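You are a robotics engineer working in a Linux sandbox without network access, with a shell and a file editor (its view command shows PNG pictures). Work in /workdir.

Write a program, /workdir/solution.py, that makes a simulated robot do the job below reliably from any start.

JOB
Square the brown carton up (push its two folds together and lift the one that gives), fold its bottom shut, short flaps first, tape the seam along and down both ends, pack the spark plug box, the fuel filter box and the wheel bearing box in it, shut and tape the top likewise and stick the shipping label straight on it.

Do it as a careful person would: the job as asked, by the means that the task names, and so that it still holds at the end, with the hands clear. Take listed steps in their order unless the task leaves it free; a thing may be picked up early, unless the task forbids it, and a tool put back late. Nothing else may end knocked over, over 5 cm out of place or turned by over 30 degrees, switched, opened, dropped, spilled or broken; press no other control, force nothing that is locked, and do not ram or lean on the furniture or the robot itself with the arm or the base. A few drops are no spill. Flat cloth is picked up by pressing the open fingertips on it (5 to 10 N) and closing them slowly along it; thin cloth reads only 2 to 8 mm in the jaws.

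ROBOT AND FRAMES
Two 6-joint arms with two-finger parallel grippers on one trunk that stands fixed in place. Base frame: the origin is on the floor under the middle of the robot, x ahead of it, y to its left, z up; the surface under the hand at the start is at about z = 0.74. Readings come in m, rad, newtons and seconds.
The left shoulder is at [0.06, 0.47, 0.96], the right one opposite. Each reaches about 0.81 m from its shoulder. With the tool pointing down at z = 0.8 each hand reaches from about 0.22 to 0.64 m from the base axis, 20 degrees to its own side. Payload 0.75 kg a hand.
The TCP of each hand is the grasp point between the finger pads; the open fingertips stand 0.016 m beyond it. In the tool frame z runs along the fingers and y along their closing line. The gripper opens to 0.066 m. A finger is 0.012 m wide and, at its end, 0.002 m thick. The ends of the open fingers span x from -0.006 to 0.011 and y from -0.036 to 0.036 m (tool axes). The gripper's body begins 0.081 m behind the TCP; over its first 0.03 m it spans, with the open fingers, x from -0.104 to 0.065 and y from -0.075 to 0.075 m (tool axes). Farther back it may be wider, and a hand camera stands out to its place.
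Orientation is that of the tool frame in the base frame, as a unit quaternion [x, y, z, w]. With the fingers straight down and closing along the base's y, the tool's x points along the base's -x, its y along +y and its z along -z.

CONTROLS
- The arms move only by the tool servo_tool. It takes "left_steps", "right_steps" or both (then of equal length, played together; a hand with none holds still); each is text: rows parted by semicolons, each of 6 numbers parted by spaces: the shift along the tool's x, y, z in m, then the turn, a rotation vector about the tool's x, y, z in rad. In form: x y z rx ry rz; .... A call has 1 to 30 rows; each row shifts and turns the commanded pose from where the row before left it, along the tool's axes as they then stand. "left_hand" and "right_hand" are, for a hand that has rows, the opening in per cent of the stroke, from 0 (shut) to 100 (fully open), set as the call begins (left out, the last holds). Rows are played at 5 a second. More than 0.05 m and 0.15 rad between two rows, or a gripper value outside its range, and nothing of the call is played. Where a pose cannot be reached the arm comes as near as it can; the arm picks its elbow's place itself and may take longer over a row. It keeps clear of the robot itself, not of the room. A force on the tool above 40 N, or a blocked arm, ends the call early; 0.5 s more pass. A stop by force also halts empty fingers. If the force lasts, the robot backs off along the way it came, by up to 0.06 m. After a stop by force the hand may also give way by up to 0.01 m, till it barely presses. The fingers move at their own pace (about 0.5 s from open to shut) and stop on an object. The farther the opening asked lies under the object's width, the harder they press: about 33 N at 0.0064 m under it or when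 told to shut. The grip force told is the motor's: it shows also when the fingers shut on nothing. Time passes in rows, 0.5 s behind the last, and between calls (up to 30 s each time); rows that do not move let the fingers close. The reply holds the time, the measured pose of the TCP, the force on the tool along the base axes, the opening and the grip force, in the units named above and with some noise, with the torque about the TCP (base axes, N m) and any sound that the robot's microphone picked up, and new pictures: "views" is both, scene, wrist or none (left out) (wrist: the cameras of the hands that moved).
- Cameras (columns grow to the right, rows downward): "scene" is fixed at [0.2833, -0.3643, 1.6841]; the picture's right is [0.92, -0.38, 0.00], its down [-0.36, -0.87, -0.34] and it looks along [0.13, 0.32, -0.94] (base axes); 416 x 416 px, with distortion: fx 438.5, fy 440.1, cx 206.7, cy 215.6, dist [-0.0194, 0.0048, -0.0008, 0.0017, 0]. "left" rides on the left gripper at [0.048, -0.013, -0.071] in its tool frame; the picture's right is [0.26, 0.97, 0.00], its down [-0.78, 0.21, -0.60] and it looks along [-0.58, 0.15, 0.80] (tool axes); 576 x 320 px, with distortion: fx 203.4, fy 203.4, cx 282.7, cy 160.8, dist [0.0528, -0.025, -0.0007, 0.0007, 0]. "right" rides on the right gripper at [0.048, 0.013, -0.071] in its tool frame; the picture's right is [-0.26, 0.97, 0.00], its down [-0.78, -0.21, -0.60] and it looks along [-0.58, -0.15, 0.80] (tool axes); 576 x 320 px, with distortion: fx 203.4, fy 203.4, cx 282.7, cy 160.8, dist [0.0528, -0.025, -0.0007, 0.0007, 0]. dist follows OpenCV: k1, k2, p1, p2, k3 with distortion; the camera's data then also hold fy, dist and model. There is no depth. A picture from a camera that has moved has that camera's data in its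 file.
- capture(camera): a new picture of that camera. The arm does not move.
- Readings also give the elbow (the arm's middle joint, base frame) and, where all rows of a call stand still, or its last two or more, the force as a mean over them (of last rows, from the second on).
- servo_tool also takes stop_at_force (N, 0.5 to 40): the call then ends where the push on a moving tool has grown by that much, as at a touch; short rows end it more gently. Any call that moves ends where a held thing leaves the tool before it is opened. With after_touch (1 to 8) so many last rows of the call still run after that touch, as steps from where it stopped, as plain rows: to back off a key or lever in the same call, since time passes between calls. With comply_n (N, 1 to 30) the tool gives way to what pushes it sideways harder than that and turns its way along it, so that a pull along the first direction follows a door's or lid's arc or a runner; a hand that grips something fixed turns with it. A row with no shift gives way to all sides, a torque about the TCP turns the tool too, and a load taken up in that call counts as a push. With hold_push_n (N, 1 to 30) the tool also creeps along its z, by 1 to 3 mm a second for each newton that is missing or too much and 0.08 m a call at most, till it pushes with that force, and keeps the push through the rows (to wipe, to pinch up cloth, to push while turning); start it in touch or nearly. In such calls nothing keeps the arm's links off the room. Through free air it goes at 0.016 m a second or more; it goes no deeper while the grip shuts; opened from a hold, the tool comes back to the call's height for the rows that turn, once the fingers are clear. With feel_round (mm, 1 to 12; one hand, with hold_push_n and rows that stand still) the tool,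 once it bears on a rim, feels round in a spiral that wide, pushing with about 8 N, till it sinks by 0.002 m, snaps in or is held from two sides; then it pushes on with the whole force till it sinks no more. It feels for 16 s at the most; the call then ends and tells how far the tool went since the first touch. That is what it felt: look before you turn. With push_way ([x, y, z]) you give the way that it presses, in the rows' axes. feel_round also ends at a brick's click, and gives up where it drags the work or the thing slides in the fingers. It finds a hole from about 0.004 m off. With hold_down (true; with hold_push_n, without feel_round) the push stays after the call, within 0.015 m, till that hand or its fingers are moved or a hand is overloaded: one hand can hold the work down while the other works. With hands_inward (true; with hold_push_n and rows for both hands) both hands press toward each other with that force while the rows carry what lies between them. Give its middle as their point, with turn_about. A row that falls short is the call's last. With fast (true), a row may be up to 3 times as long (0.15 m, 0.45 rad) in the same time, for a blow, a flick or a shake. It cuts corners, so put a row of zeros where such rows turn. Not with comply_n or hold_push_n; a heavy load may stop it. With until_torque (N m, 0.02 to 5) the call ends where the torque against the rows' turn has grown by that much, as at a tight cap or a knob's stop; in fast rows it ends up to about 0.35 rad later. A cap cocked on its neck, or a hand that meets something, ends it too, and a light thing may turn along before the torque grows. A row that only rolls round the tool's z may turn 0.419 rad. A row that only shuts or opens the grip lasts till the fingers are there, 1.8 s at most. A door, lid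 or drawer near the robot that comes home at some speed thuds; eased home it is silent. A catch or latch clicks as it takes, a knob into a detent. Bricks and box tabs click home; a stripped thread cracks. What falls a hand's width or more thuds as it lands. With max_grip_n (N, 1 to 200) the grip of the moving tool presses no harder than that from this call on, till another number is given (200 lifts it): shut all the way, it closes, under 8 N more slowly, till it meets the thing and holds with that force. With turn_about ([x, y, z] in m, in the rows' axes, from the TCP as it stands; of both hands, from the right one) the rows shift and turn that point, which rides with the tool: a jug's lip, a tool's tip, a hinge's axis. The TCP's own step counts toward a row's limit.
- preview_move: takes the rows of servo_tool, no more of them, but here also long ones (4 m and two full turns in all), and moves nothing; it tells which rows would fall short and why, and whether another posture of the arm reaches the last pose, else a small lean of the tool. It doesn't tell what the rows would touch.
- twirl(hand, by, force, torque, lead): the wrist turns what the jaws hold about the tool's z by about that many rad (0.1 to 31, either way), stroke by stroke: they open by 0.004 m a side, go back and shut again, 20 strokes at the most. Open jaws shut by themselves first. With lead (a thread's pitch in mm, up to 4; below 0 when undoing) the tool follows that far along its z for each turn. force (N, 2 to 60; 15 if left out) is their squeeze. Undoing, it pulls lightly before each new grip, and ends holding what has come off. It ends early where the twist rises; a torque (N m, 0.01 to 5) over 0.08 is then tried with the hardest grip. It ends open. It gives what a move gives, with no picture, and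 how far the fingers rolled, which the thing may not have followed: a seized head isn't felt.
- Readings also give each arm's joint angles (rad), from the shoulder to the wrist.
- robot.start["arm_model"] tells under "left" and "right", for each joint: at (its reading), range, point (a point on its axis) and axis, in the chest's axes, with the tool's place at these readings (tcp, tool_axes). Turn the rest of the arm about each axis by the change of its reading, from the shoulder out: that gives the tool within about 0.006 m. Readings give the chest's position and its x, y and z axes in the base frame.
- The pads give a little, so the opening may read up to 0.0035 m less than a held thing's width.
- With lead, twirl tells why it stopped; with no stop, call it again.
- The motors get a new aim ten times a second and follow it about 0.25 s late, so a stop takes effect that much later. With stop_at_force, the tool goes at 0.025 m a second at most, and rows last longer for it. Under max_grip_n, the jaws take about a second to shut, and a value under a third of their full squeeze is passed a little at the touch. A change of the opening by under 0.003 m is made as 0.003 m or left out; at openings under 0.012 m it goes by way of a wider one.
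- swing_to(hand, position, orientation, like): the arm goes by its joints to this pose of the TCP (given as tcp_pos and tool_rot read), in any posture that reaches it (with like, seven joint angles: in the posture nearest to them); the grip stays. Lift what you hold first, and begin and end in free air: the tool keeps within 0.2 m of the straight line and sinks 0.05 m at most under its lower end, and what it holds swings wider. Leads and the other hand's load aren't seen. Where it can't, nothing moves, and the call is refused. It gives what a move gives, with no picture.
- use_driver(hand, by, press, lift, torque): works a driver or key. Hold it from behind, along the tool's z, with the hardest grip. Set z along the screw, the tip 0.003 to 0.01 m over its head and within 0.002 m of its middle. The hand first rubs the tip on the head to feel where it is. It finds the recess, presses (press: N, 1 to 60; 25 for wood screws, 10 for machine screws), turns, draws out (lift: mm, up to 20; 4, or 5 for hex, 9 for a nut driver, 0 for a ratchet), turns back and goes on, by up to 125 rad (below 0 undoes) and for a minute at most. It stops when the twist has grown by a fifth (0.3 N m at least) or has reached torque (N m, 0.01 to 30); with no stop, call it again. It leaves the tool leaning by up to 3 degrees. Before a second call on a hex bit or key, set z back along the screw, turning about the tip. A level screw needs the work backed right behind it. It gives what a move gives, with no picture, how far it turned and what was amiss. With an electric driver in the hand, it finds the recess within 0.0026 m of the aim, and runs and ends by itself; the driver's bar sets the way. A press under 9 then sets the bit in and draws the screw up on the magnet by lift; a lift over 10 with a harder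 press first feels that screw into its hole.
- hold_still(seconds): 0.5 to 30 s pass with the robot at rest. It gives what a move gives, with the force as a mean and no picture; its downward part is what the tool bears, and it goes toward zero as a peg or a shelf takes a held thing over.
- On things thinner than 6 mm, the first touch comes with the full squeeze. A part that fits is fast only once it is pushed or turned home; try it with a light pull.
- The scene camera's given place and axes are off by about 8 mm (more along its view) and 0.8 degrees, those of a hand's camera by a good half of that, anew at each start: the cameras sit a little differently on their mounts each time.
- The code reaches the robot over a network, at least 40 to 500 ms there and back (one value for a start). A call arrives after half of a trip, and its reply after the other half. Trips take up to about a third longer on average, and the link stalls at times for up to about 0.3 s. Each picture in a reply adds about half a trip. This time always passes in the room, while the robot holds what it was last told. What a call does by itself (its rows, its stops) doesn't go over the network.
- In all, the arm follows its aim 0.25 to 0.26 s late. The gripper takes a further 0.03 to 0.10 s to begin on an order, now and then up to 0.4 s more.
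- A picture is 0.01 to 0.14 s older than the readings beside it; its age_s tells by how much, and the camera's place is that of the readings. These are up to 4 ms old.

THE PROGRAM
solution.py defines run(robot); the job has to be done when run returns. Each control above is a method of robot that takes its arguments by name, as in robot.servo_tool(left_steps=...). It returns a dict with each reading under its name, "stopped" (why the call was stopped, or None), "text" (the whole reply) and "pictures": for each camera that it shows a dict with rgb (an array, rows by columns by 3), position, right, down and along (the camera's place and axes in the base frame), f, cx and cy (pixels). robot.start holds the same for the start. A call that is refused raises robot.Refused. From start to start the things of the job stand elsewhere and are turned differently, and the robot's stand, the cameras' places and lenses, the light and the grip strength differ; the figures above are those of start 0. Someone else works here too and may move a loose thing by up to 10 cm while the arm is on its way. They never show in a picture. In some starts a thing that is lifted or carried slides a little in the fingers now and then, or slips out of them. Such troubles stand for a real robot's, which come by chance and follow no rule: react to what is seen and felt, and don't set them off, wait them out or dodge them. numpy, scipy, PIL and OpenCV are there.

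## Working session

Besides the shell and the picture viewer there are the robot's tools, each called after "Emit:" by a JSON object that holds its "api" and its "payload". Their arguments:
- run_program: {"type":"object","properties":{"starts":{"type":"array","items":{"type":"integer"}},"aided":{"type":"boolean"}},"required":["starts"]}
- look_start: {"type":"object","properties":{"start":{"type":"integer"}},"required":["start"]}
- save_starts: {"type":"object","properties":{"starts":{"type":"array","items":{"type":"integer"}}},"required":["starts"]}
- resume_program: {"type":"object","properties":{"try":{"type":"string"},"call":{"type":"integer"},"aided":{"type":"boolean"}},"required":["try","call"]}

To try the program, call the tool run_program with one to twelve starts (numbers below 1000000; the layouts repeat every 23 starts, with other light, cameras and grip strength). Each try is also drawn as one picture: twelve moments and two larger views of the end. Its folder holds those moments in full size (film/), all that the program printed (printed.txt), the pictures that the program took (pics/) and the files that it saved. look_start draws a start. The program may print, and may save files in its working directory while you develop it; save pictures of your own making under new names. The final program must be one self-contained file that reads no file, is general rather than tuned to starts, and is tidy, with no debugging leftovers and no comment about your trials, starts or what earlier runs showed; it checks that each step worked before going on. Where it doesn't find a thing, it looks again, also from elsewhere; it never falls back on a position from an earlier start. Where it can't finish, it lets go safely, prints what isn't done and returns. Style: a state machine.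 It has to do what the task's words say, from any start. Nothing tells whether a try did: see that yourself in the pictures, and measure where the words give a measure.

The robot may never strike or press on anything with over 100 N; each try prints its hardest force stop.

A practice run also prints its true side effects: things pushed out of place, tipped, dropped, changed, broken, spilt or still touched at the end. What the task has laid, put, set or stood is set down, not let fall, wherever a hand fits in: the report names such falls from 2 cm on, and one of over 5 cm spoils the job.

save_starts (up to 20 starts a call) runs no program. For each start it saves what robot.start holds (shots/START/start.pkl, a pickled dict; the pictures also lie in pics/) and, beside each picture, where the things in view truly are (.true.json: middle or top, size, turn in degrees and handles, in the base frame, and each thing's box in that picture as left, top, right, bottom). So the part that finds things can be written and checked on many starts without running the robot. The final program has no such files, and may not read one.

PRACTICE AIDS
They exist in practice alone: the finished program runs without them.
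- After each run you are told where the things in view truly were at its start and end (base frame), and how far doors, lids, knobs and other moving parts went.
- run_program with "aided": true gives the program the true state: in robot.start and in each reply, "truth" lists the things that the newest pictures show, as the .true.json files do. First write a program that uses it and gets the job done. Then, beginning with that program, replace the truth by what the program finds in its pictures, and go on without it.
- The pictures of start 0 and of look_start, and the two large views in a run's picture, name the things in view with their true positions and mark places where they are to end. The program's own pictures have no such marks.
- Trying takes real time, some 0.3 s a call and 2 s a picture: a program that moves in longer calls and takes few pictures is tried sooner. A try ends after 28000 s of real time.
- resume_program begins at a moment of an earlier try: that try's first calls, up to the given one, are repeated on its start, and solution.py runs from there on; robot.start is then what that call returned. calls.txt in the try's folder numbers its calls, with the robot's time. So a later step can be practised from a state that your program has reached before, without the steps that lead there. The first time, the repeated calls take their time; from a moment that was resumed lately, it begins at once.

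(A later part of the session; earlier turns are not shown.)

```bash
cd /workdir && for f in steps geo world e6 e7 e13 e14 e15 e16; do echo "#### $f"; cat dev/$f.py; done
```

```text
#### steps
from geo import *
from t4 import palm,tilt
def short2(K,side,d,h,y,tau,lean,width=STROKE):
    """inner fingertip d inside the hinge and h above it, y toward the other side; lean: toward the middle"""
    R=ry(-side*lean*DEG)@aim(vec(0,-side*math.sin(tau*DEG),-math.cos(tau*DEG)),side*Y)
    inner=-np.sign(R[0,1])*side
    return K@Pose(vec(side*(0.11-d),-side*y,0.0475+h)-R@vec(0.002,inner*(width/2+0.002),TIP),R)
SH=[(-0.03,0.10,0.0,48,20),(-0.028,0.063,0.004,44,20),(-0.008,0.063,0.004,42,20),(0.018,0.058,0.004,36,12),(0.04,0.046,0.002,28,3),(0.05,0.032,0.0,25,0),(0.05,0.026,0.036,25,0),(0.044,0.0,0.04,25,0),(0.033,-0.028,0.04,25,0)]
SF=[(0,0),(0,0),(-2,-2),(-3,-2.5),(-2.5,-2.5),(-1.8,-3),(-1.6,-3),(0,-4),(2.5,-3)]
def level(K,side,d,h,pitch,x=0.0):
    R=aim(vec(0,-side*math.cos(pitch*DEG),-math.sin(pitch*DEG)),-Z)
    return K@Pose(vec(x,side*(0.075-d),0.051+h)-R@vec(0.006,0,TIP),R)
LG=[(-0.03,0.058,12),(-0.004,0.058,12),(0.017,0.056,12),(0.037,0.046,13),(0.052,0.028,14),(0.058,0.008,40)]
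if __name__=='__main__':
    K=flat(0.415,0.04,25*DEG,0.866)
    for k in SH+[(0.008,-0.028,0.04,25,0,0.012)]:
        a=max(0,math.degrees(math.atan2(k[0],k[1]))); O=panels(K,(a,a,0,0)); P={s:short2(K,s,*k) for s in (1,-1)}; w=k[5] if len(k)>5 else STROKE
        print(k,'a %.0f'%a,[(near(O,P[r.side]@BODY),near(O,P[r.side]@finger_points(w)),round(r.room(P[r.side])/DEG)) for r in (LA,RA)],'apart %.0f'%(1000*apart(P[1],P[-1],w,w)))
    for wr in (1,-1):
      for k in LG:
        a=max(0,math.degrees(math.atan2(k[0],k[1]))); O=panels(K,(90,90,a,a)); P={s:level(K,s,*k) for s in (1,-1)}
        print(wr,k,'a %.0f'%a,[(near(O,P[r.side]@BODY),round(r.room(P[r.side],wr)/DEG),(r.ik(P[r.side],wr)[3:]/DEG).round()) for r in (LA,RA)],'apart %.0f'%(1000*apart(P[1],P[-1],bl=wr,br=wr)))
    for arm in (LA,RA):
        P=[]
        for s in np.linspace(0,1,19):
            a=s*90*DEG; k=flat(0.433,0.02,0).toward(K,s); k.p[2]=TABLE+0.113*math.cos(a)+0.126*math.sin(a)
            P.append(palm(k@Pose(R=ry(a)),arm.side,-70*DEG,tilt(-70*DEG+a),0.0785))
        check(arm,P+[P[-1].back(0.04)],wrist=-1)
def arc(a,r): a*=DEG; return r*math.sin(a)-0.0035*math.cos(a), r*math.cos(a)+0.0035*math.sin(a)
def FF(a,r,M=0.22): a*=DEG; return -M/r*math.cos(a),-M/r*math.sin(a)
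def touch(R,point,normal,at=0.0):
    """tip (at: place along the closing line) rests on the surface point"""
    m=normal@R
    return Pose(point+normal*(0.006*abs(m[0])+0.001*abs(m[1]))-R@vec(0.004,at,TIP),R)
def slant(heading,tau,up=-1):
    z=vec(math.cos(heading*DEG)*math.sin(tau*DEG),math.sin(heading*DEG)*math.sin(tau*DEG),-math.cos(tau*DEG))
    return aim(z,up*Z)
def lflap(K,side,x,a,r,tau=50,off=0.0):
    d,h=arc(a,r); n=vec(0,side*math.cos(a*DEG),math.sin(a*DEG))
    return K@touch(slant(-100 if side>0 else 57,tau),vec(x,side*(0.075-d),0.051+h)+off*n,n)
def straddle(K,x,y,width,tau=50,lift=0.0):
    R=slant(57,tau); far=np.sign(R[0,1]); h=unit(np.cross(R[:,1]*far,Z))
    P=touch(turn(h*-lift/0.066)@R,vec(x,y,0.0523+lift*width/0.132),Z)
    return K@P
GUN=np.column_stack([-Z,-X,Y])
def gun_at(K,x,z,lean,y=0.0): return K@Pose((x,y,z),ry(lean*DEG)@GUN)
G0=Pose((0.620,0.290,0.775))
HG=G0.inv()@tip_at(vec(0.442,0.323,0.753),DOWN)
def rolled(G,a,lift=0.0):
    piv=Pose((0,0.113,-0.027)); return (G@piv@Pose(R=rx(-a*DEG))@piv.inv()).shifted(lift*Z)
def cyl(c,r): return np.array([(c[0]+r*math.cos(t),c[1]+r*math.sin(t),z) for t in np.arange(0,6.28,0.2) for z in (-0.027,0,0.027)])
GUNP=np.vstack([cyl((-0.106,0.06),0.053),cyl((0,0),0.012),lattice((-0.295,0.0225,-0.018),(-0.165,0.0435,0.018),0.01)])
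HG=G0.inv()@tip_at(vec(0.430,0.323,0.755),DOWN@rz(math.pi))
COM=vec(-0.115,0.05,0)
def track(s):
    """roller centre (x,z), outward normal angle; s = length along the card from the middle of the top"""
    r=0.012; a=0.1125; top=0.0523; sg=np.sign(s) or 1; u=abs(s); ph=np.clip((u-a)/r,0,math.pi/2)
    return sg*(min(u,a)+(r+0.001)*math.sin(ph)),top+r*math.cos(ph)-max(0,u-a-r*math.pi/2),sg*ph
def lay(K,H,s,lean,N,drag=1.0,off=0.0):
    x,z,ph=track(s); n=K.R@vec(math.sin(ph),0,math.cos(ph)); t=K.R@vec(math.cos(ph),0,-math.sin(ph))
    G=gun_at(K,x,z,lean).shifted(off*n); F=-N*n+drag*(0.25*N+1.0)*t; P=G@H
    M=(np.cross(G.p-P.p,F)+np.cross(G@COM-P.p,3.8*Z))@P.R[:,2]
    return P@Pose(R=rz(2.5*DEG*M)),F
def side_hold(K,x,y=-0.06,depth=0.0):
    return K@touch(slant(90,50),vec(x,y,0.0523-depth),Z)
def palm2(K,side,lean,t,out=0.0):
    n,w=side*Y,ry(lean)@Z
    R=aim(-(n*math.cos(t)+w*math.sin(t)),-w)
    return K@tip_at(n*(0.0785+out+0.002*math.sin(t)),R)
def gentle(lean): return min(25*DEG,math.asin(min(1,0.2/math.cos(lean))))
def tumble_path(A,B,before,after,lean,grasp=(0,0,0)):
    out=[]
    for s in np.linspace(0,1,11):
        a=s*90*DEG; k=A.toward(B,s); k.p[2]=TABLE+before*math.cos(a)+after*math.sin(a)+0.015
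        out.append((k@Pose(R=ry(a))@Pose(grasp),lean,gentle(lean+a)))
    return out
def slide_path(A,B,lean,t0,t1): return [(A.toward(B,s),lean,t0+s*(t1-t0)) for s in np.linspace(0,1,6)]
def splay(K,side,a,r=0.058,tau=33):
    a*=DEG; way=vec(0,side*math.sin(a),math.cos(a)); n=vec(0,-side*math.cos(a),math.sin(a))
    R=aim(vec(0,-side*math.sin(tau*DEG),-math.cos(tau*DEG)),side*Y)
    gap=0.00175+(0.075-r)*max(0,math.tan((tau+16)*DEG-a))
    return K@Pose(vec(0,side*0.077,0.0505)+r*way+gap*n-R@vec(0.010,0,TIP),R),K.R@(-n*0.25/r)
def pinch(B,yaw,lean,along=0.0,depth=0.011):
    """B: frame on the middle of the box's top"""
    F=B@Pose(R=rz(yaw*DEG))
    return F@Pose((along,0,-depth),ry(-lean*DEG)@DOWN)@Pose((-0.004,0,-TIP))
def fold_short(K,side,a,r,tau=25):
    a*=DEG; way=vec(-side*math.sin(a),0,math.cos(a)); n=vec(side*math.cos(a),0,math.sin(a))
    R=aim(vec(0,-side*math.sin(tau*DEG),-math.cos(tau*DEG)),side*Y)
    gap=0.00175+(0.075-r)*math.tan(max(0,19*DEG-a))+0.002*abs(math.cos(a))+0.003*math.sin(a)
    return K@Pose(vec(side*0.1115,0,0.0465)+r*way+gap*n-R@vec(0.004,0,TIP),R),K.R@(-n*0.22/r)
def fold_long(K,side,a,r,x=0.03):
    a*=DEG; way=vec(0,-side*math.sin(a),math.cos(a)); n=vec(0,side*math.cos(a),math.sin(a))
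    return K@touch(slant(-78-K.yaw/DEG,45) if side>0 else slant(57,50),vec(x,side*0.077,0.0505)+r*way+0.00175*n,n),K.R@(-n*0.25/0.058)
SA=[(0,0.06),(15,0.06),(30,0.06),(45,0.058),(60,0.055),(75,0.052),(90,0.05),(105,0.047),(120,0.044),(135,0.042),(146,0.04),(156,0.04)]
def nip(F,x,z,tilt,cam=1,y=0.0):
    """F: label frame (x toward its free end); fingertips meet at (x,y,z)"""
    return F@tip_at(vec(x,y,z),ry(tilt*DEG)@aim(X,cam*Y))@Pose((-0.004,0,0))
#### geo
from world import *
from scipy.spatial import cKDTree
class Box:
    def __init__(s,frame,half): s.frame=frame; s.half=vec(*half)
    distance=Block.distance
def panels(K,up=(0,0,0,0),down=(0,0)):
    """K at wall centre; up: near,far,left,right flap angles (deg); down: short,long"""
    o={}
    for n,yaw,d,w,h,a,a2 in (('near',180,0.11,0.075,0.0475,up[0],down[0]),('far',0,0.11,0.075,0.0475,up[1],down[0]),('left',90,0.075,0.11,0.051,up[2],down[1]),('right',-90,0.075,0.11,0.051,up[3],down[1])):
        F=K@Pose(R=rz(yaw*DEG))
        o[n+'W']=Box(F@Pose((d+0.00175,0,0)),(0.00175,w,h))
        o[n+'F']=Box(F@Pose((d,0,h),ry(-a*DEG))@Pose((0.00175,0,0.0375)),(0.00175,w-0.003,0.0375))
        o[n+'D']=Box(F@Pose((d,0,-h),ry(a2*DEG))@Pose((0.00175,0,-0.0375)),(0.00175,w-0.003,0.0375))
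    return o
def dense(lo,hi): return lattice(lo,hi,0.006)
CAM=vec(0.052,0,-0.078)
def shell(P,lo,hi): 
    P=dense(lo,hi); return P[((abs(P-lo)<1e-6)|(abs(P-hi)<1e-6)).any(1)]
BODY=np.vstack([shell(0,(-0.03,-0.075,-0.105),(0.03,0.075,-0.075)),shell(0,(0.04,-0.027,-0.09),(0.064,0.027,-0.066)),shell(0,(-0.11,-0.022,-0.14),(-0.06,0.022,-0.09)),shell(0,(-0.033,-0.033,-0.23),(0.033,0.033,-0.105))])
def limb(arm,pose,wrist):
    q=arm.ik(pose,wrist); _,p,_=arm.chain(q); return np.linspace(p[2],p[3],16)
def near(obs,P):
    d,k=min((b.distance(P).min(),k) for k,b in obs.items()); return '%s %.0f'%(k,d*1000)
def apart(PL,PR,wl=STROKE,wr=STROKE,bl=1,br=1,extra=None):
    A=PL@np.vstack([BODY,finger_points(wl)]); B=PR@np.vstack([BODY,finger_points(wr)])
    if extra is not None: A=np.vstack([A,extra])
    d=cKDTree(A).query(B)[0].min()
    try:
        a,b=limb(LA,PL,bl),limb(RA,PR,br)
        d=min(d,cKDTree(A).query(b)[0].min()-0.035,cKDTree(B).query(a)[0].min()-0.035,cKDTree(a).query(b)[0].min()-0.07)
    except Exception: pass
    return d
def short(K,side,d,h,y,tau,beta,width=STROKE):
    """inner fingertip d inside the hinge, h above it"""
    R=aim(vec(math.tan(beta*DEG) if side>0 else 0,-side*math.tan(tau*DEG),-1),side*Y)
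    inner=-np.sign(R[0,1])*side
    return K@Pose(vec(side*(0.11-d),-side*y,0.0475+h)-R@vec(-0.002,inner*width/2,TIP),R)
SHORT=[(-0.035,0.09,0.01,54,28),(-0.035,0.058,0.01,46,22),(0.012,0.052,0.01,38,16),(0.04,0.04,0.022,32,12),(0.04,0.0,0.043,28,12),(0.036,-0.028,0.043,27,12)]
def long_(K,side,x,d,h,tau,skew=0,width=0.0):
    R=rz(skew*DEG)@aim(vec(0,-side*math.sin(tau*DEG),-math.cos(tau*DEG)),side*Y)
    return K@Pose(vec(x,side*(0.075-d),0.051+h)-R@vec(0.010,0,TIP),R)
if __name__=='__main__':
    K=flat(0.419,0.027,0,0.866)
    for k in SHORT[:2]: print([round(r.room(short(K,r.side,*k))/DEG) for r in (LA,RA)])
    for k in ((-0.02,0.055,50),(0.03,0.045,45),(0.055,0.004,45)):
        a=max(0,math.degrees(math.atan2(k[0],k[1]))); O=panels(K,(90,90,a,a)); P={s:long_(K,s,0,*k) for s in (1,-1)}
        print(k,'a %.0f'%a,[(near(O,P[r.side]@BODY),round(r.room(P[r.side])/DEG)) for r in (LA,RA)],'apart %.0f'%(1000*apart(P[1],P[-1])))
#### world
from load import *
from truth0 import truth,flatpose
def obstacles(S,G):
    """S: spares board frame (x along .35), G: gun centre frame"""
    return dict(feeder=Block(S@flat(0.094,-0.02,0),0.142,0.12,0.082),red=Block(S@flat(-0.125,-0.03,0),0.026,0.088,0.032),green=Block(S@flat(-0.05,-0.055,0),0.036,0.07,0.04),
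      blue=Block(S@flat(-0.045,0.055,0),0.048,0.048,0.03),handle=Block(G@flat(-0.089,-0.017,0),0.13,0.022,0.053),roll=Block(G@flat(0.035,0.01,0),0.106,0.106,0.064),roller=Block(G@flat(0.12,-0.035,0),0.07,0.056,0.063),
      table=Block(flat(0.6,0,0),0.7,1.6,0.0),leaflet=Block(flat(0.8,-0.03,0),0.2,0.44,0.265))
def worlds():
    out={}
    for s in range(21):
        T=truth(s)
        if 'spares board' not in T: continue
        t=T['spares board']; S=flat(*t['centre'][:2],(t['yaw']+90)*DEG)
        g=T.get('red tape gun'); G=flat(*g['centre'][:2],g['yaw']*DEG) if g else flat(0.45,0.325,0)
        out[s]=obstacles(S,G)
    return out
W=worlds()
def check(arm,poses,width=STROKE,skip=(),tag='',wrist=1):
    pts=np.vstack([HAND_BODY,finger_points(width)]); P=np.vstack([p@pts for p in poses]); o={}
    for s,w in W.items():
        for k,b in w.items():
            if k in skip: continue
            d=b.distance(P).min()
            if d<o.get(k,(0.02,))[0]: o[k]=(round(d,3),s)
    Q=[arm.ik(p,wrist) for p in poses]; room=min(arm.room(p,wrist) for p in poses)
    if any(q is None for q in Q): print(tag,arm.name,'UNREACHABLE',[i for i,q in enumerate(Q) if q is None]); return
    Q=np.array(Q)/DEG
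    print(tag,arm.name,'room %.0f jump %.0f'%(room/DEG,abs(np.diff(Q,axis=0)).max() if len(Q)>1 else 0),Q.min(0).round(),Q.max(0).round(),{k:(float(v[0]),v[1]) for k,v in o.items()})
LA,RA=Arm('left'),Arm('right')
#### e6
from harness import *
from world import W
def clear(poses,width=STROKE):
    pts=np.vstack([HAND_BODY,finger_points(width)]); return min((o.distance(np.vstack([p@pts for p in poses])).min(),k) for k,o in W[20].items())
def palm(K,side,lean,t,out=0.0,cam=-1,half=0.1135):
    n=side*Y; w=ry(lean)@Z
    Rt=aim(-(n*math.cos(t)+w*math.sin(t)),cam*w)
    corner=vec(-0.002 if cam*t<0 else 0.010,0,TIP)
    return K@Pose(n*(half+out)+w*cam*(corner[0]-0.004)-Rt@corner,Rt)
K0=flat(0.465,-0.016,0,TABLE+0.078); off=Pose((0,0,0.02))
K1=flat(0.42,0.02,0,TABLE+0.126)
def at(s):
    k=K0.toward(K1,min(1,2*s)); a=s*90*DEG
    k.p[2]=TABLE+0.078*math.cos(a)+0.126*math.sin(a)+0.02
    return k@Pose(R=ry(a))
def hold(K,side,s,out=0.0):
    return palm(K@off,side,-55*DEG,27*DEG,out)
def flap(K,side,a,r=0.055):
    a*=DEG; tilt=np.interp(a/DEG,[0,90,135],[45,20,10])*DEG
    Rt=aim(vec(0,-side*math.sin(tilt),-math.cos(tilt)),-side*Y)
    p=vec(0,side*0.11,0.0475)+r*vec(0,-side*math.sin(a),math.cos(a))+0.0035*vec(0,side*math.cos(a),math.sin(a))
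    return K@Pose(p-Rt@vec(0.010 if a<tilt else 0.004,0,TIP),Rt)
def slip(b,K):
    T=b.robot.fresh; o=''
    for a,n in ((b.left,'left'),(b.right,'right')):
        t=T.get('brown carton %s wall'%n)
        if t:
            c=vec(*t['centre']); tip=a.pose@vec(0.004,0,TIP); o+=' %s tip-wall %s'%(n,((tip-c)@K.R*1000).round())
    say('     ',o)
@guarded
def run(robot):
    b,st=begin(robot,'016_start20/sq'); L,R=b.left,b.right; P=(L,R); snap(b)
    b.sweep({a:REST for a in P})
    b.sweep({a:a.ik(hold(K0,a.side,0,0.02).shifted(0.15*Z),-1) for a in P}); rep(b,'flipped'); say(L.q,L.goal,R.q,R.goal)
    if max(abs(a.q-a.goal).max() for a in P)>0.1: return
    b.move({a:hold(K0,a.side,0,0.02) for a in P}); b.settle(L,R); rep(b,'beside')
    b.move({a:hold(K0,a.side,0) for a in P},speed=0.03); rep(b,'touch')
    b.press({a:-a.side*15*Y for a in P}); snap(b,'squeezed'); slip(b,K0); mark(b,st,'held')
    b.move({a:hold(at(0),a.side,0) for a in P},speed=0.04); rep(b,'lift'); slip(b,at(0))
    for s0 in np.arange(0,1,0.2):
        b.move({a:[hold(at(s),a.side,s) for s in s0+vec(0.1,0.2)] for a in P},speed=0.06,spin=0.4); rep(b,'s %.1f'%(s0+0.2)); slip(b,at(s0+0.2))
        if abs(b.left.pose.p-b.left.target.p).max()>0.012: return
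    snap(b,'turned')
    b.move({a:a.target.shifted(-0.02*Z) for a in P},speed=0.02); rep(b,'down')
    b.press({a:0*Z for a in P})
    b.move({a:a.target.shifted(0.03*a.side*Y) for a in P},speed=0.03); snap(b,'off')
    b.move({a:a.target.shifted(0.03*a.side*Y+0.17*Z) for a in P}); mark(b,st,'up')
#### e7
from e6 import palm
from harness import *
from world import W
def clear(poses):
    pts=np.vstack([HAND_BODY,finger_points(STROKE)]); return min(o.distance(np.vstack([p@pts for p in poses])).min() for o in W[20].values())
def tube(b):
    T=b.robot.truth; l,r=(vec(*T['brown carton %s wall'%n]['centre']) for n in ('left','right')); d=l-r
    return flat(*((l+r)/2)[:2],math.atan2(-d[0],d[1]),TABLE+0.078)
def rel(b):
    T=b.robot.fresh
    return np.array([(a.pose@vec(0.004,0,TIP)-vec(*T['brown carton %s wall'%a.name]['centre']))*1000 if 'brown carton %s wall'%a.name in T else np.full(3,np.nan) for a in (b.left,b.right)])
@guarded
def run(robot):
    b,st=begin(robot,'016_start20/sq'); L,R=b.left,b.right; P=(L,R); off=Pose((0,0,0.025)); snap(b)
    for sl,sr,w,F in (((-55,28,-1),(-55,28,-1),100,18),((60,15,-1),(125,-20,-1),100,9),((60,15,-1),(125,-20,-1),100,18),((60,15,-1),(125,-33,-1),100,12),((60,15,-1),(125,-45,-1),100,12),((125,-45,-1),(125,-20,-1),100,12),((60,15,-1),(125,-45,-1),30,12),((60,15,-1),(125,-45,-1),0,12)):
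        K=tube(b); K=Pose(K.p,rz(0)); S={L:sl,R:sr}
        H=lambda K,a,out: palm(K@off,a.side,S[a][0]*DEG,S[a][1]*DEG,out,S[a][2])
        c=clear([H(K,a,o) for a in P for o in (0,0.03)])
        if c<0.008: say('skip',sl,sr,c); continue
        b.sweep({a:a.ik(H(K,a,0.03).shifted(0.15*Z)) for a in P})
        b.move({a:H(K,a,0.02) for a in P},left_hand=w,right_hand=w); b.move({a:H(K,a,0) for a in P},speed=0.03)
        b.press({a:-a.side*F*Y for a in P}); r0=rel(b); rep(b,'%s %s w%d F%d'%(sl,sr,w,F))
        b.move({a:H(K.shifted(0.022*Z+vec(-0.005,0.005,0)),a,0) for a in P},speed=0.04); b.call('hold_still',seconds=1); r1=rel(b); rep(b,'   lifted'); say('      rel',r0.round().tolist(),'slip',(r1-r0).round().tolist())
        K=flat(0.41,0.035,0,K.p[2]); b.move({a:[H(K.shifted(0.022*Z),a,0),H(K,a,0)] for a in P},speed=0.04); b.press({a:0*Z for a in P})
        b.move({a:[H(K,a,0.03),H(K,a,0.03).shifted(0.15*Z)] for a in P}); b.look('scene')
#### e13
from harness import *
from e6 import palm,clear
def where(b):
    b.look('scene'); T=b.robot.fresh; t=T['brown carton']; 
    c=vec(*t['centre']); return flat(c[0],c[1],(t['yaw']+90)*DEG,TABLE+0.078)
def rel(b,K):
    c,ax=cpose(b); return [((a.pose@vec(0.004,0,TIP)-c[n])@K.R*1000).round() for a,n in ((b.left,'left wall'),(b.right,'right wall'))]
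def trial(b,name,t,F,motion,steps,lean=-55,dz=0.02):
    P=(b.left,b.right); K=where(b)
    h=lambda K,a,out=0: palm(K@Pose((0,0,dz)),a.side,lean*DEG,t*DEG,out)
    K=K@Pose((0,0.008,0))
    c=clear([h(K,a,o) for a in P for o in (0,0.03)]); say(name,'t',t,'F',F,'clear',c,K.p,K.yaw/DEG)
    if c[0]<0.003: return
    b.move({a:h(K,a,0.03).shifted(0.02*Z) for a in P}); b.move({a:h(K,a,0.03) for a in P}); b.settle(*P)
    b.move({a:h(K,a) for a in P},speed=0.03); b.press({a:-a.side*F*K.R[:,1] for a in P})
    K1=flat(0.43,-0.012,0,TABLE+0.078+0.04)
    b.move({a:h(K.shifted(0.02*Z),a) for a in P},speed=0.04); b.move({a:h(K1,a) for a in P},speed=0.04,push={a:-a.side*F*Y for a in P}); b.look('scene'); r0=rel(b,K1); say('   held',r0)
    o=''
    for s in steps:
        ks={a:motion(K1,a,s) for a in P}
        b.move({a:h(ks[a],a) for a in P},speed=0.02,spin=0.15); r=rel(b,ks[b.left]); d=[np.hypot(*(x-y)[[0,2]]) for x,y in zip(r,r0)]
        o+=' %g:%.0f/%.0f(%.0f)'%(s,*d,b.robot.fresh['brown carton left wall']['now'])
        if max(d)>12: break
    say('   ',o)
    b.move({a:h(K1.shifted(-0.035*Z),a) for a in P},speed=0.04); b.press({a:0*Z for a in P})
    b.move({a:h(K1.shifted(-0.02*Z),a,0.035) for a in P},speed=0.05)
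shear=lambda K,a,s: K.shifted(a.side*s*0.0005*Z)
yaw=lambda K,a,s: K.shifted(a.side*s*0.0005*X)
pitch=lambda K,a,s: K.shifted(abs(s)*0.0012*Z)@Pose(R=ry(s*DEG))
twist=lambda K,a,s: K@Pose(R=ry(a.side*s*DEG/2))
@guarded
def run(robot):
    b,st=begin(robot,'033_start20/held'); L,R=b.left,b.right; P=(L,R)
    b.press({a:0*Z for a in P}); b.move({a:a.target.shifted(0.03*a.side*Y) for a in P},speed=0.05)
    trial(b,'twist',27,15,twist,[2,4,6,9,0,-3,-6,-9])
    trial(b,'pitch-',27,15,pitch,[-3,-6,-9,-12,-16,-20])
    trial(b,'yaw',27,15,yaw,[5,10,15,20,0,-10,-20])
    trial(b,'pitch+',20,15,pitch,[3,6,9,12,16,20])
    snap(b,'end')
#### e14
from harness import *
from e6 import palm,clear
def where(b):
    b.look('scene'); T=b.robot.fresh; t=T['brown carton']; 
    c=vec(*t['centre']); return flat(c[0],c[1],(t['yaw']+90)*DEG,TABLE+0.078)
def rel(b,K):
    c,ax=cpose(b); return [((a.pose@vec(0.004,0,TIP)-c[n])@K.R*1000).round() for a,n in ((b.left,'left wall'),(b.right,'right wall'))]

def trial(b,width,ts,F=15,lean=-55,dz=0.02):
    P=(b.left,b.right); K=where(b)
    h=lambda K,a,t,out=0: palm(K@Pose((0,0,dz)),a.side,lean*DEG,t*DEG,out)
    K=K@Pose((0,0.008,0)); t=ts[0]
    c=clear([h(K,a,t,o) for a in P for o in (0,0.03)]); say('width',width,'F',F,'clear',c,K.p,K.yaw/DEG)
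    if c[0]<0.003: return
    for a in P: b.grip(a,width)
    b.move({a:h(K,a,t,0.03).shifted(0.02*Z) for a in P}); b.move({a:h(K,a,t,0.03) for a in P}); b.settle(*P)
    b.move({a:h(K,a,t) for a in P},speed=0.03); b.press({a:-a.side*F*K.R[:,1] for a in P})
    K1=flat(0.43,-0.012,0,TABLE+0.078+0.015)
    b.move({a:h(K1,a,t) for a in P},speed=0.04,push={a:-a.side*F*Y for a in P}); b.look('scene'); r0=rel(b,K1); say('   held',r0)
    o=''
    for t in ts[1:]:
        b.move({a:h(K1.shifted(-0.008*a.side*Z+0.008*Z),a,t) for a in P},speed=0.02,spin=0.15); r=rel(b,K1); d=[np.hypot(*(x-y)[[0,2]]) for x,y in zip(r,r0)]
        o+=' %g[%.2f %.2f]:%.0f/%.0f(%.0f)'%(t,b.left.pose.R[2,2],b.right.pose.R[2,2],*d,b.robot.fresh['brown carton left wall']['now'])
        if max(d)>12: break
    say('   ',o)
    b.press({a:0*Z for a in P},rows=2)
    b.move({a:h(K1,a,ts[0],0.035) for a in P},speed=0.08)
@guarded
def run(robot):
    b,st=begin(robot,'033_start20/held'); L,R=b.left,b.right; P=(L,R)
    b.press({a:0*Z for a in P}); b.move({a:a.target.shifted(0.03*a.side*Y) for a in P},speed=0.05)
    trial(b,0.03,[25,28,31,34,38,44])
    trial(b,0.0,[25,28,31,34,38,44])
    trial(b,0.055,[25,28,31,34,38,44])
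    trial(b,0.066,[25,28,31,34,38,44])
    snap(b,'end')
#### e15
from harness import *
from e6 import clear
from t4 import palm,tilt
@guarded
def run(robot):
    b,st=begin(robot,'016_start20/a140'); L,R=b.left,b.right; P=(L,R); snap(b)
    def fork(side,y,z,tilt,x):
        Rt=aim(vec(0,-side*math.sin(tilt),-math.cos(tilt)),side*Y)
        return Pose(vec(x,y,TABLE+max(z,0.003+0.012*math.sin(tilt)))-Rt@vec(-0.002,0,TIP),Rt)
    def both(a,f,y0,tl,tr,x,low):
        a*=DEG; f*=DEG; s=math.sin(a/2)
        return {L:fork(1,y0+0.22*math.cos(f)+0.003*s,0.22*math.sin(f)+0.001-low,tl*DEG,x),
                R:fork(-1,y0-0.148*math.cos(a-f)-0.003*s,-0.001+0.15*math.sin(a-f)-low,tr*DEG,x)}
    last=vec(137,45,-0.103,54,20,0.467,0)
    for F,*k in ((2,120,45,-0.07,45,28,0.455,0.003),(1.5,105,50,-0.02,35,32,0.44,0.006),(1,95,58,0.03,30,38,0.43,0.008),(0.5,88,70,0.07,28,42,0.43,0.008),(0,84,81,0.095,28,42,0.43,0.008)):
        Q=[both(*x) for x in np.linspace(last,k,4)[1:]]; last=k
        c=clear([p[a] for p in Q for a in P])
        if c[0]<0.002: say('clear',c); return
        b.move({L:[p[L] for p in Q],R:[p[R] for p in Q]},speed=0.06,push={L:-F*Y,R:F*Y}); rep(b,'a %d %d'%tuple(k[:2]))
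    b.move({L:L.target.shifted(0.03*Y),R:R.target.shifted(-0.02*Y+0.01*Z)},speed=0.04); snap(b,'off')
    b.move({L:L.target.shifted(0.06*Y+0.03*Z),R:R.target.shifted(-0.04*Y+0.15*Z)}); b.sweep({a:REST for a in P}); snap(b,'rest'); mark(b,st,'lying')
    T=b.robot.fresh; c0=vec(*T['brown carton']['centre']); c1=vec(*T['brown carton back wall']['centre']); yaw=(T['brown carton']['yaw']+90)*DEG; say(c0,c1,yaw)
    K0=flat(*((c0+c1)/2)[:2],0,TABLE+0.113)@Pose((0,-0.012,0)); l0=-70*DEG
    hold=lambda K,a,s,out=0: palm(K,a.side,l0,tilt(l0+s*90*DEG),0.0785,out)
    def at(s):
        a=s*90*DEG; k=K0.toward(flat(0.42,0.03,0),min(1,2*s)); k.p[2]=TABLE+0.113*math.cos(a)+0.126*math.sin(a)+0.015
        return k@Pose(R=ry(a))
    c=clear([hold(K0,a,0,0.04) for a in P]); say(c)
    if c[0]<0.004: return
    b.sweep({a:a.ik(hold(K0,a,0,0.05).shifted(0.12*Z),-1) for a in P}); b.move({a:hold(K0,a,0,0.04) for a in P}); b.settle(L,R)
    b.move({a:hold(K0,a,0) for a in P},speed=0.03); rep(b,'touch')
    b.press({a:-a.side*14*Y for a in P}); snap(b,'squeezed'); mark(b,st,'held')
    b.move({a:hold(at(0),a,0) for a in P},speed=0.04)
    for s0 in (0,0.5):
        b.move({a:[hold(at(s),a,s) for s in s0+np.arange(1,6)*0.1] for a in P},speed=0.08,spin=0.4); rep(b,'s %.1f'%(s0+0.5))
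        if abs(b.left.pose.p-b.left.target.p).max()>0.012: return
    snap(b,'turned')
    b.move({a:a.target.shifted(-0.015*Z) for a in P},speed=0.02); rep(b,'down')
    b.press({a:0*Z for a in P})
    b.move({a:a.target.shifted(0.03*a.side*Y) for a in P},speed=0.03); snap(b,'off')
    b.move({a:a.target.shifted(0.05*a.side*Y+0.15*Z) for a in P}); b.sweep({a:REST for a in P}); snap(b,'rest'); mark(b,st,'up')
#### e16
from harness import *
from e6 import clear
from t4 import palm,tilt
@guarded
def run(robot):
    b,st=begin(robot,'040_start20/lying'); L,R=b.left,b.right; P=(L,R); snap(b)
    K0=flat(0.433,0.02,0,TABLE+0.113); l0=-70*DEG
    hold=lambda K,a,s,out=0: palm(K,a.side,l0,tilt(l0+s*90*DEG),0.0785,out)
    def at(s):
        a=s*90*DEG; k=K0.toward(flat(0.42,0.03,0),min(1,2*s)); k.p[2]=TABLE+0.113*math.cos(a)+0.126*math.sin(a)+0.015
        return k@Pose(R=ry(a))
    c=clear([hold(K0,a,0,0.04) for a in P]); say(c)
    if c[0]<0.004: return
    b.sweep({a:a.ik(hold(K0,a,0,0.05).shifted(0.12*Z),-1) for a in P}); b.move({a:hold(K0,a,0,0.045) for a in P}); b.settle(L,R)
    b.move({a:hold(K0,a,0) for a in P},speed=0.03); rep(b,'touch')
    b.press({a:-a.side*14*Y for a in P}); snap(b,'squeezed'); mark(b,st,'held')
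    b.move({a:hold(at(0),a,0) for a in P},speed=0.04)
    for s0 in (0,0.5):
        b.move({a:[hold(at(s),a,s) for s in s0+np.arange(1,6)*0.1] for a in P},speed=0.08,spin=0.4); rep(b,'s %.1f'%(s0+0.5))
        if abs(b.left.pose.p-b.left.target.p).max()>0.012: return
    snap(b,'turned')
    b.move({a:a.target.shifted(-0.015*Z) for a in P},speed=0.02); rep(b,'down')
    b.press({a:0*Z for a in P})
    b.move({a:a.target.shifted(0.03*a.side*Y) for a in P},speed=0.03); snap(b,'off')
    b.move({a:a.target.shifted(0.05*a.side*Y+0.15*Z) for a in P}); b.sweep({a:REST for a in P}); snap(b,'rest'); mark(b,st,'up')
```

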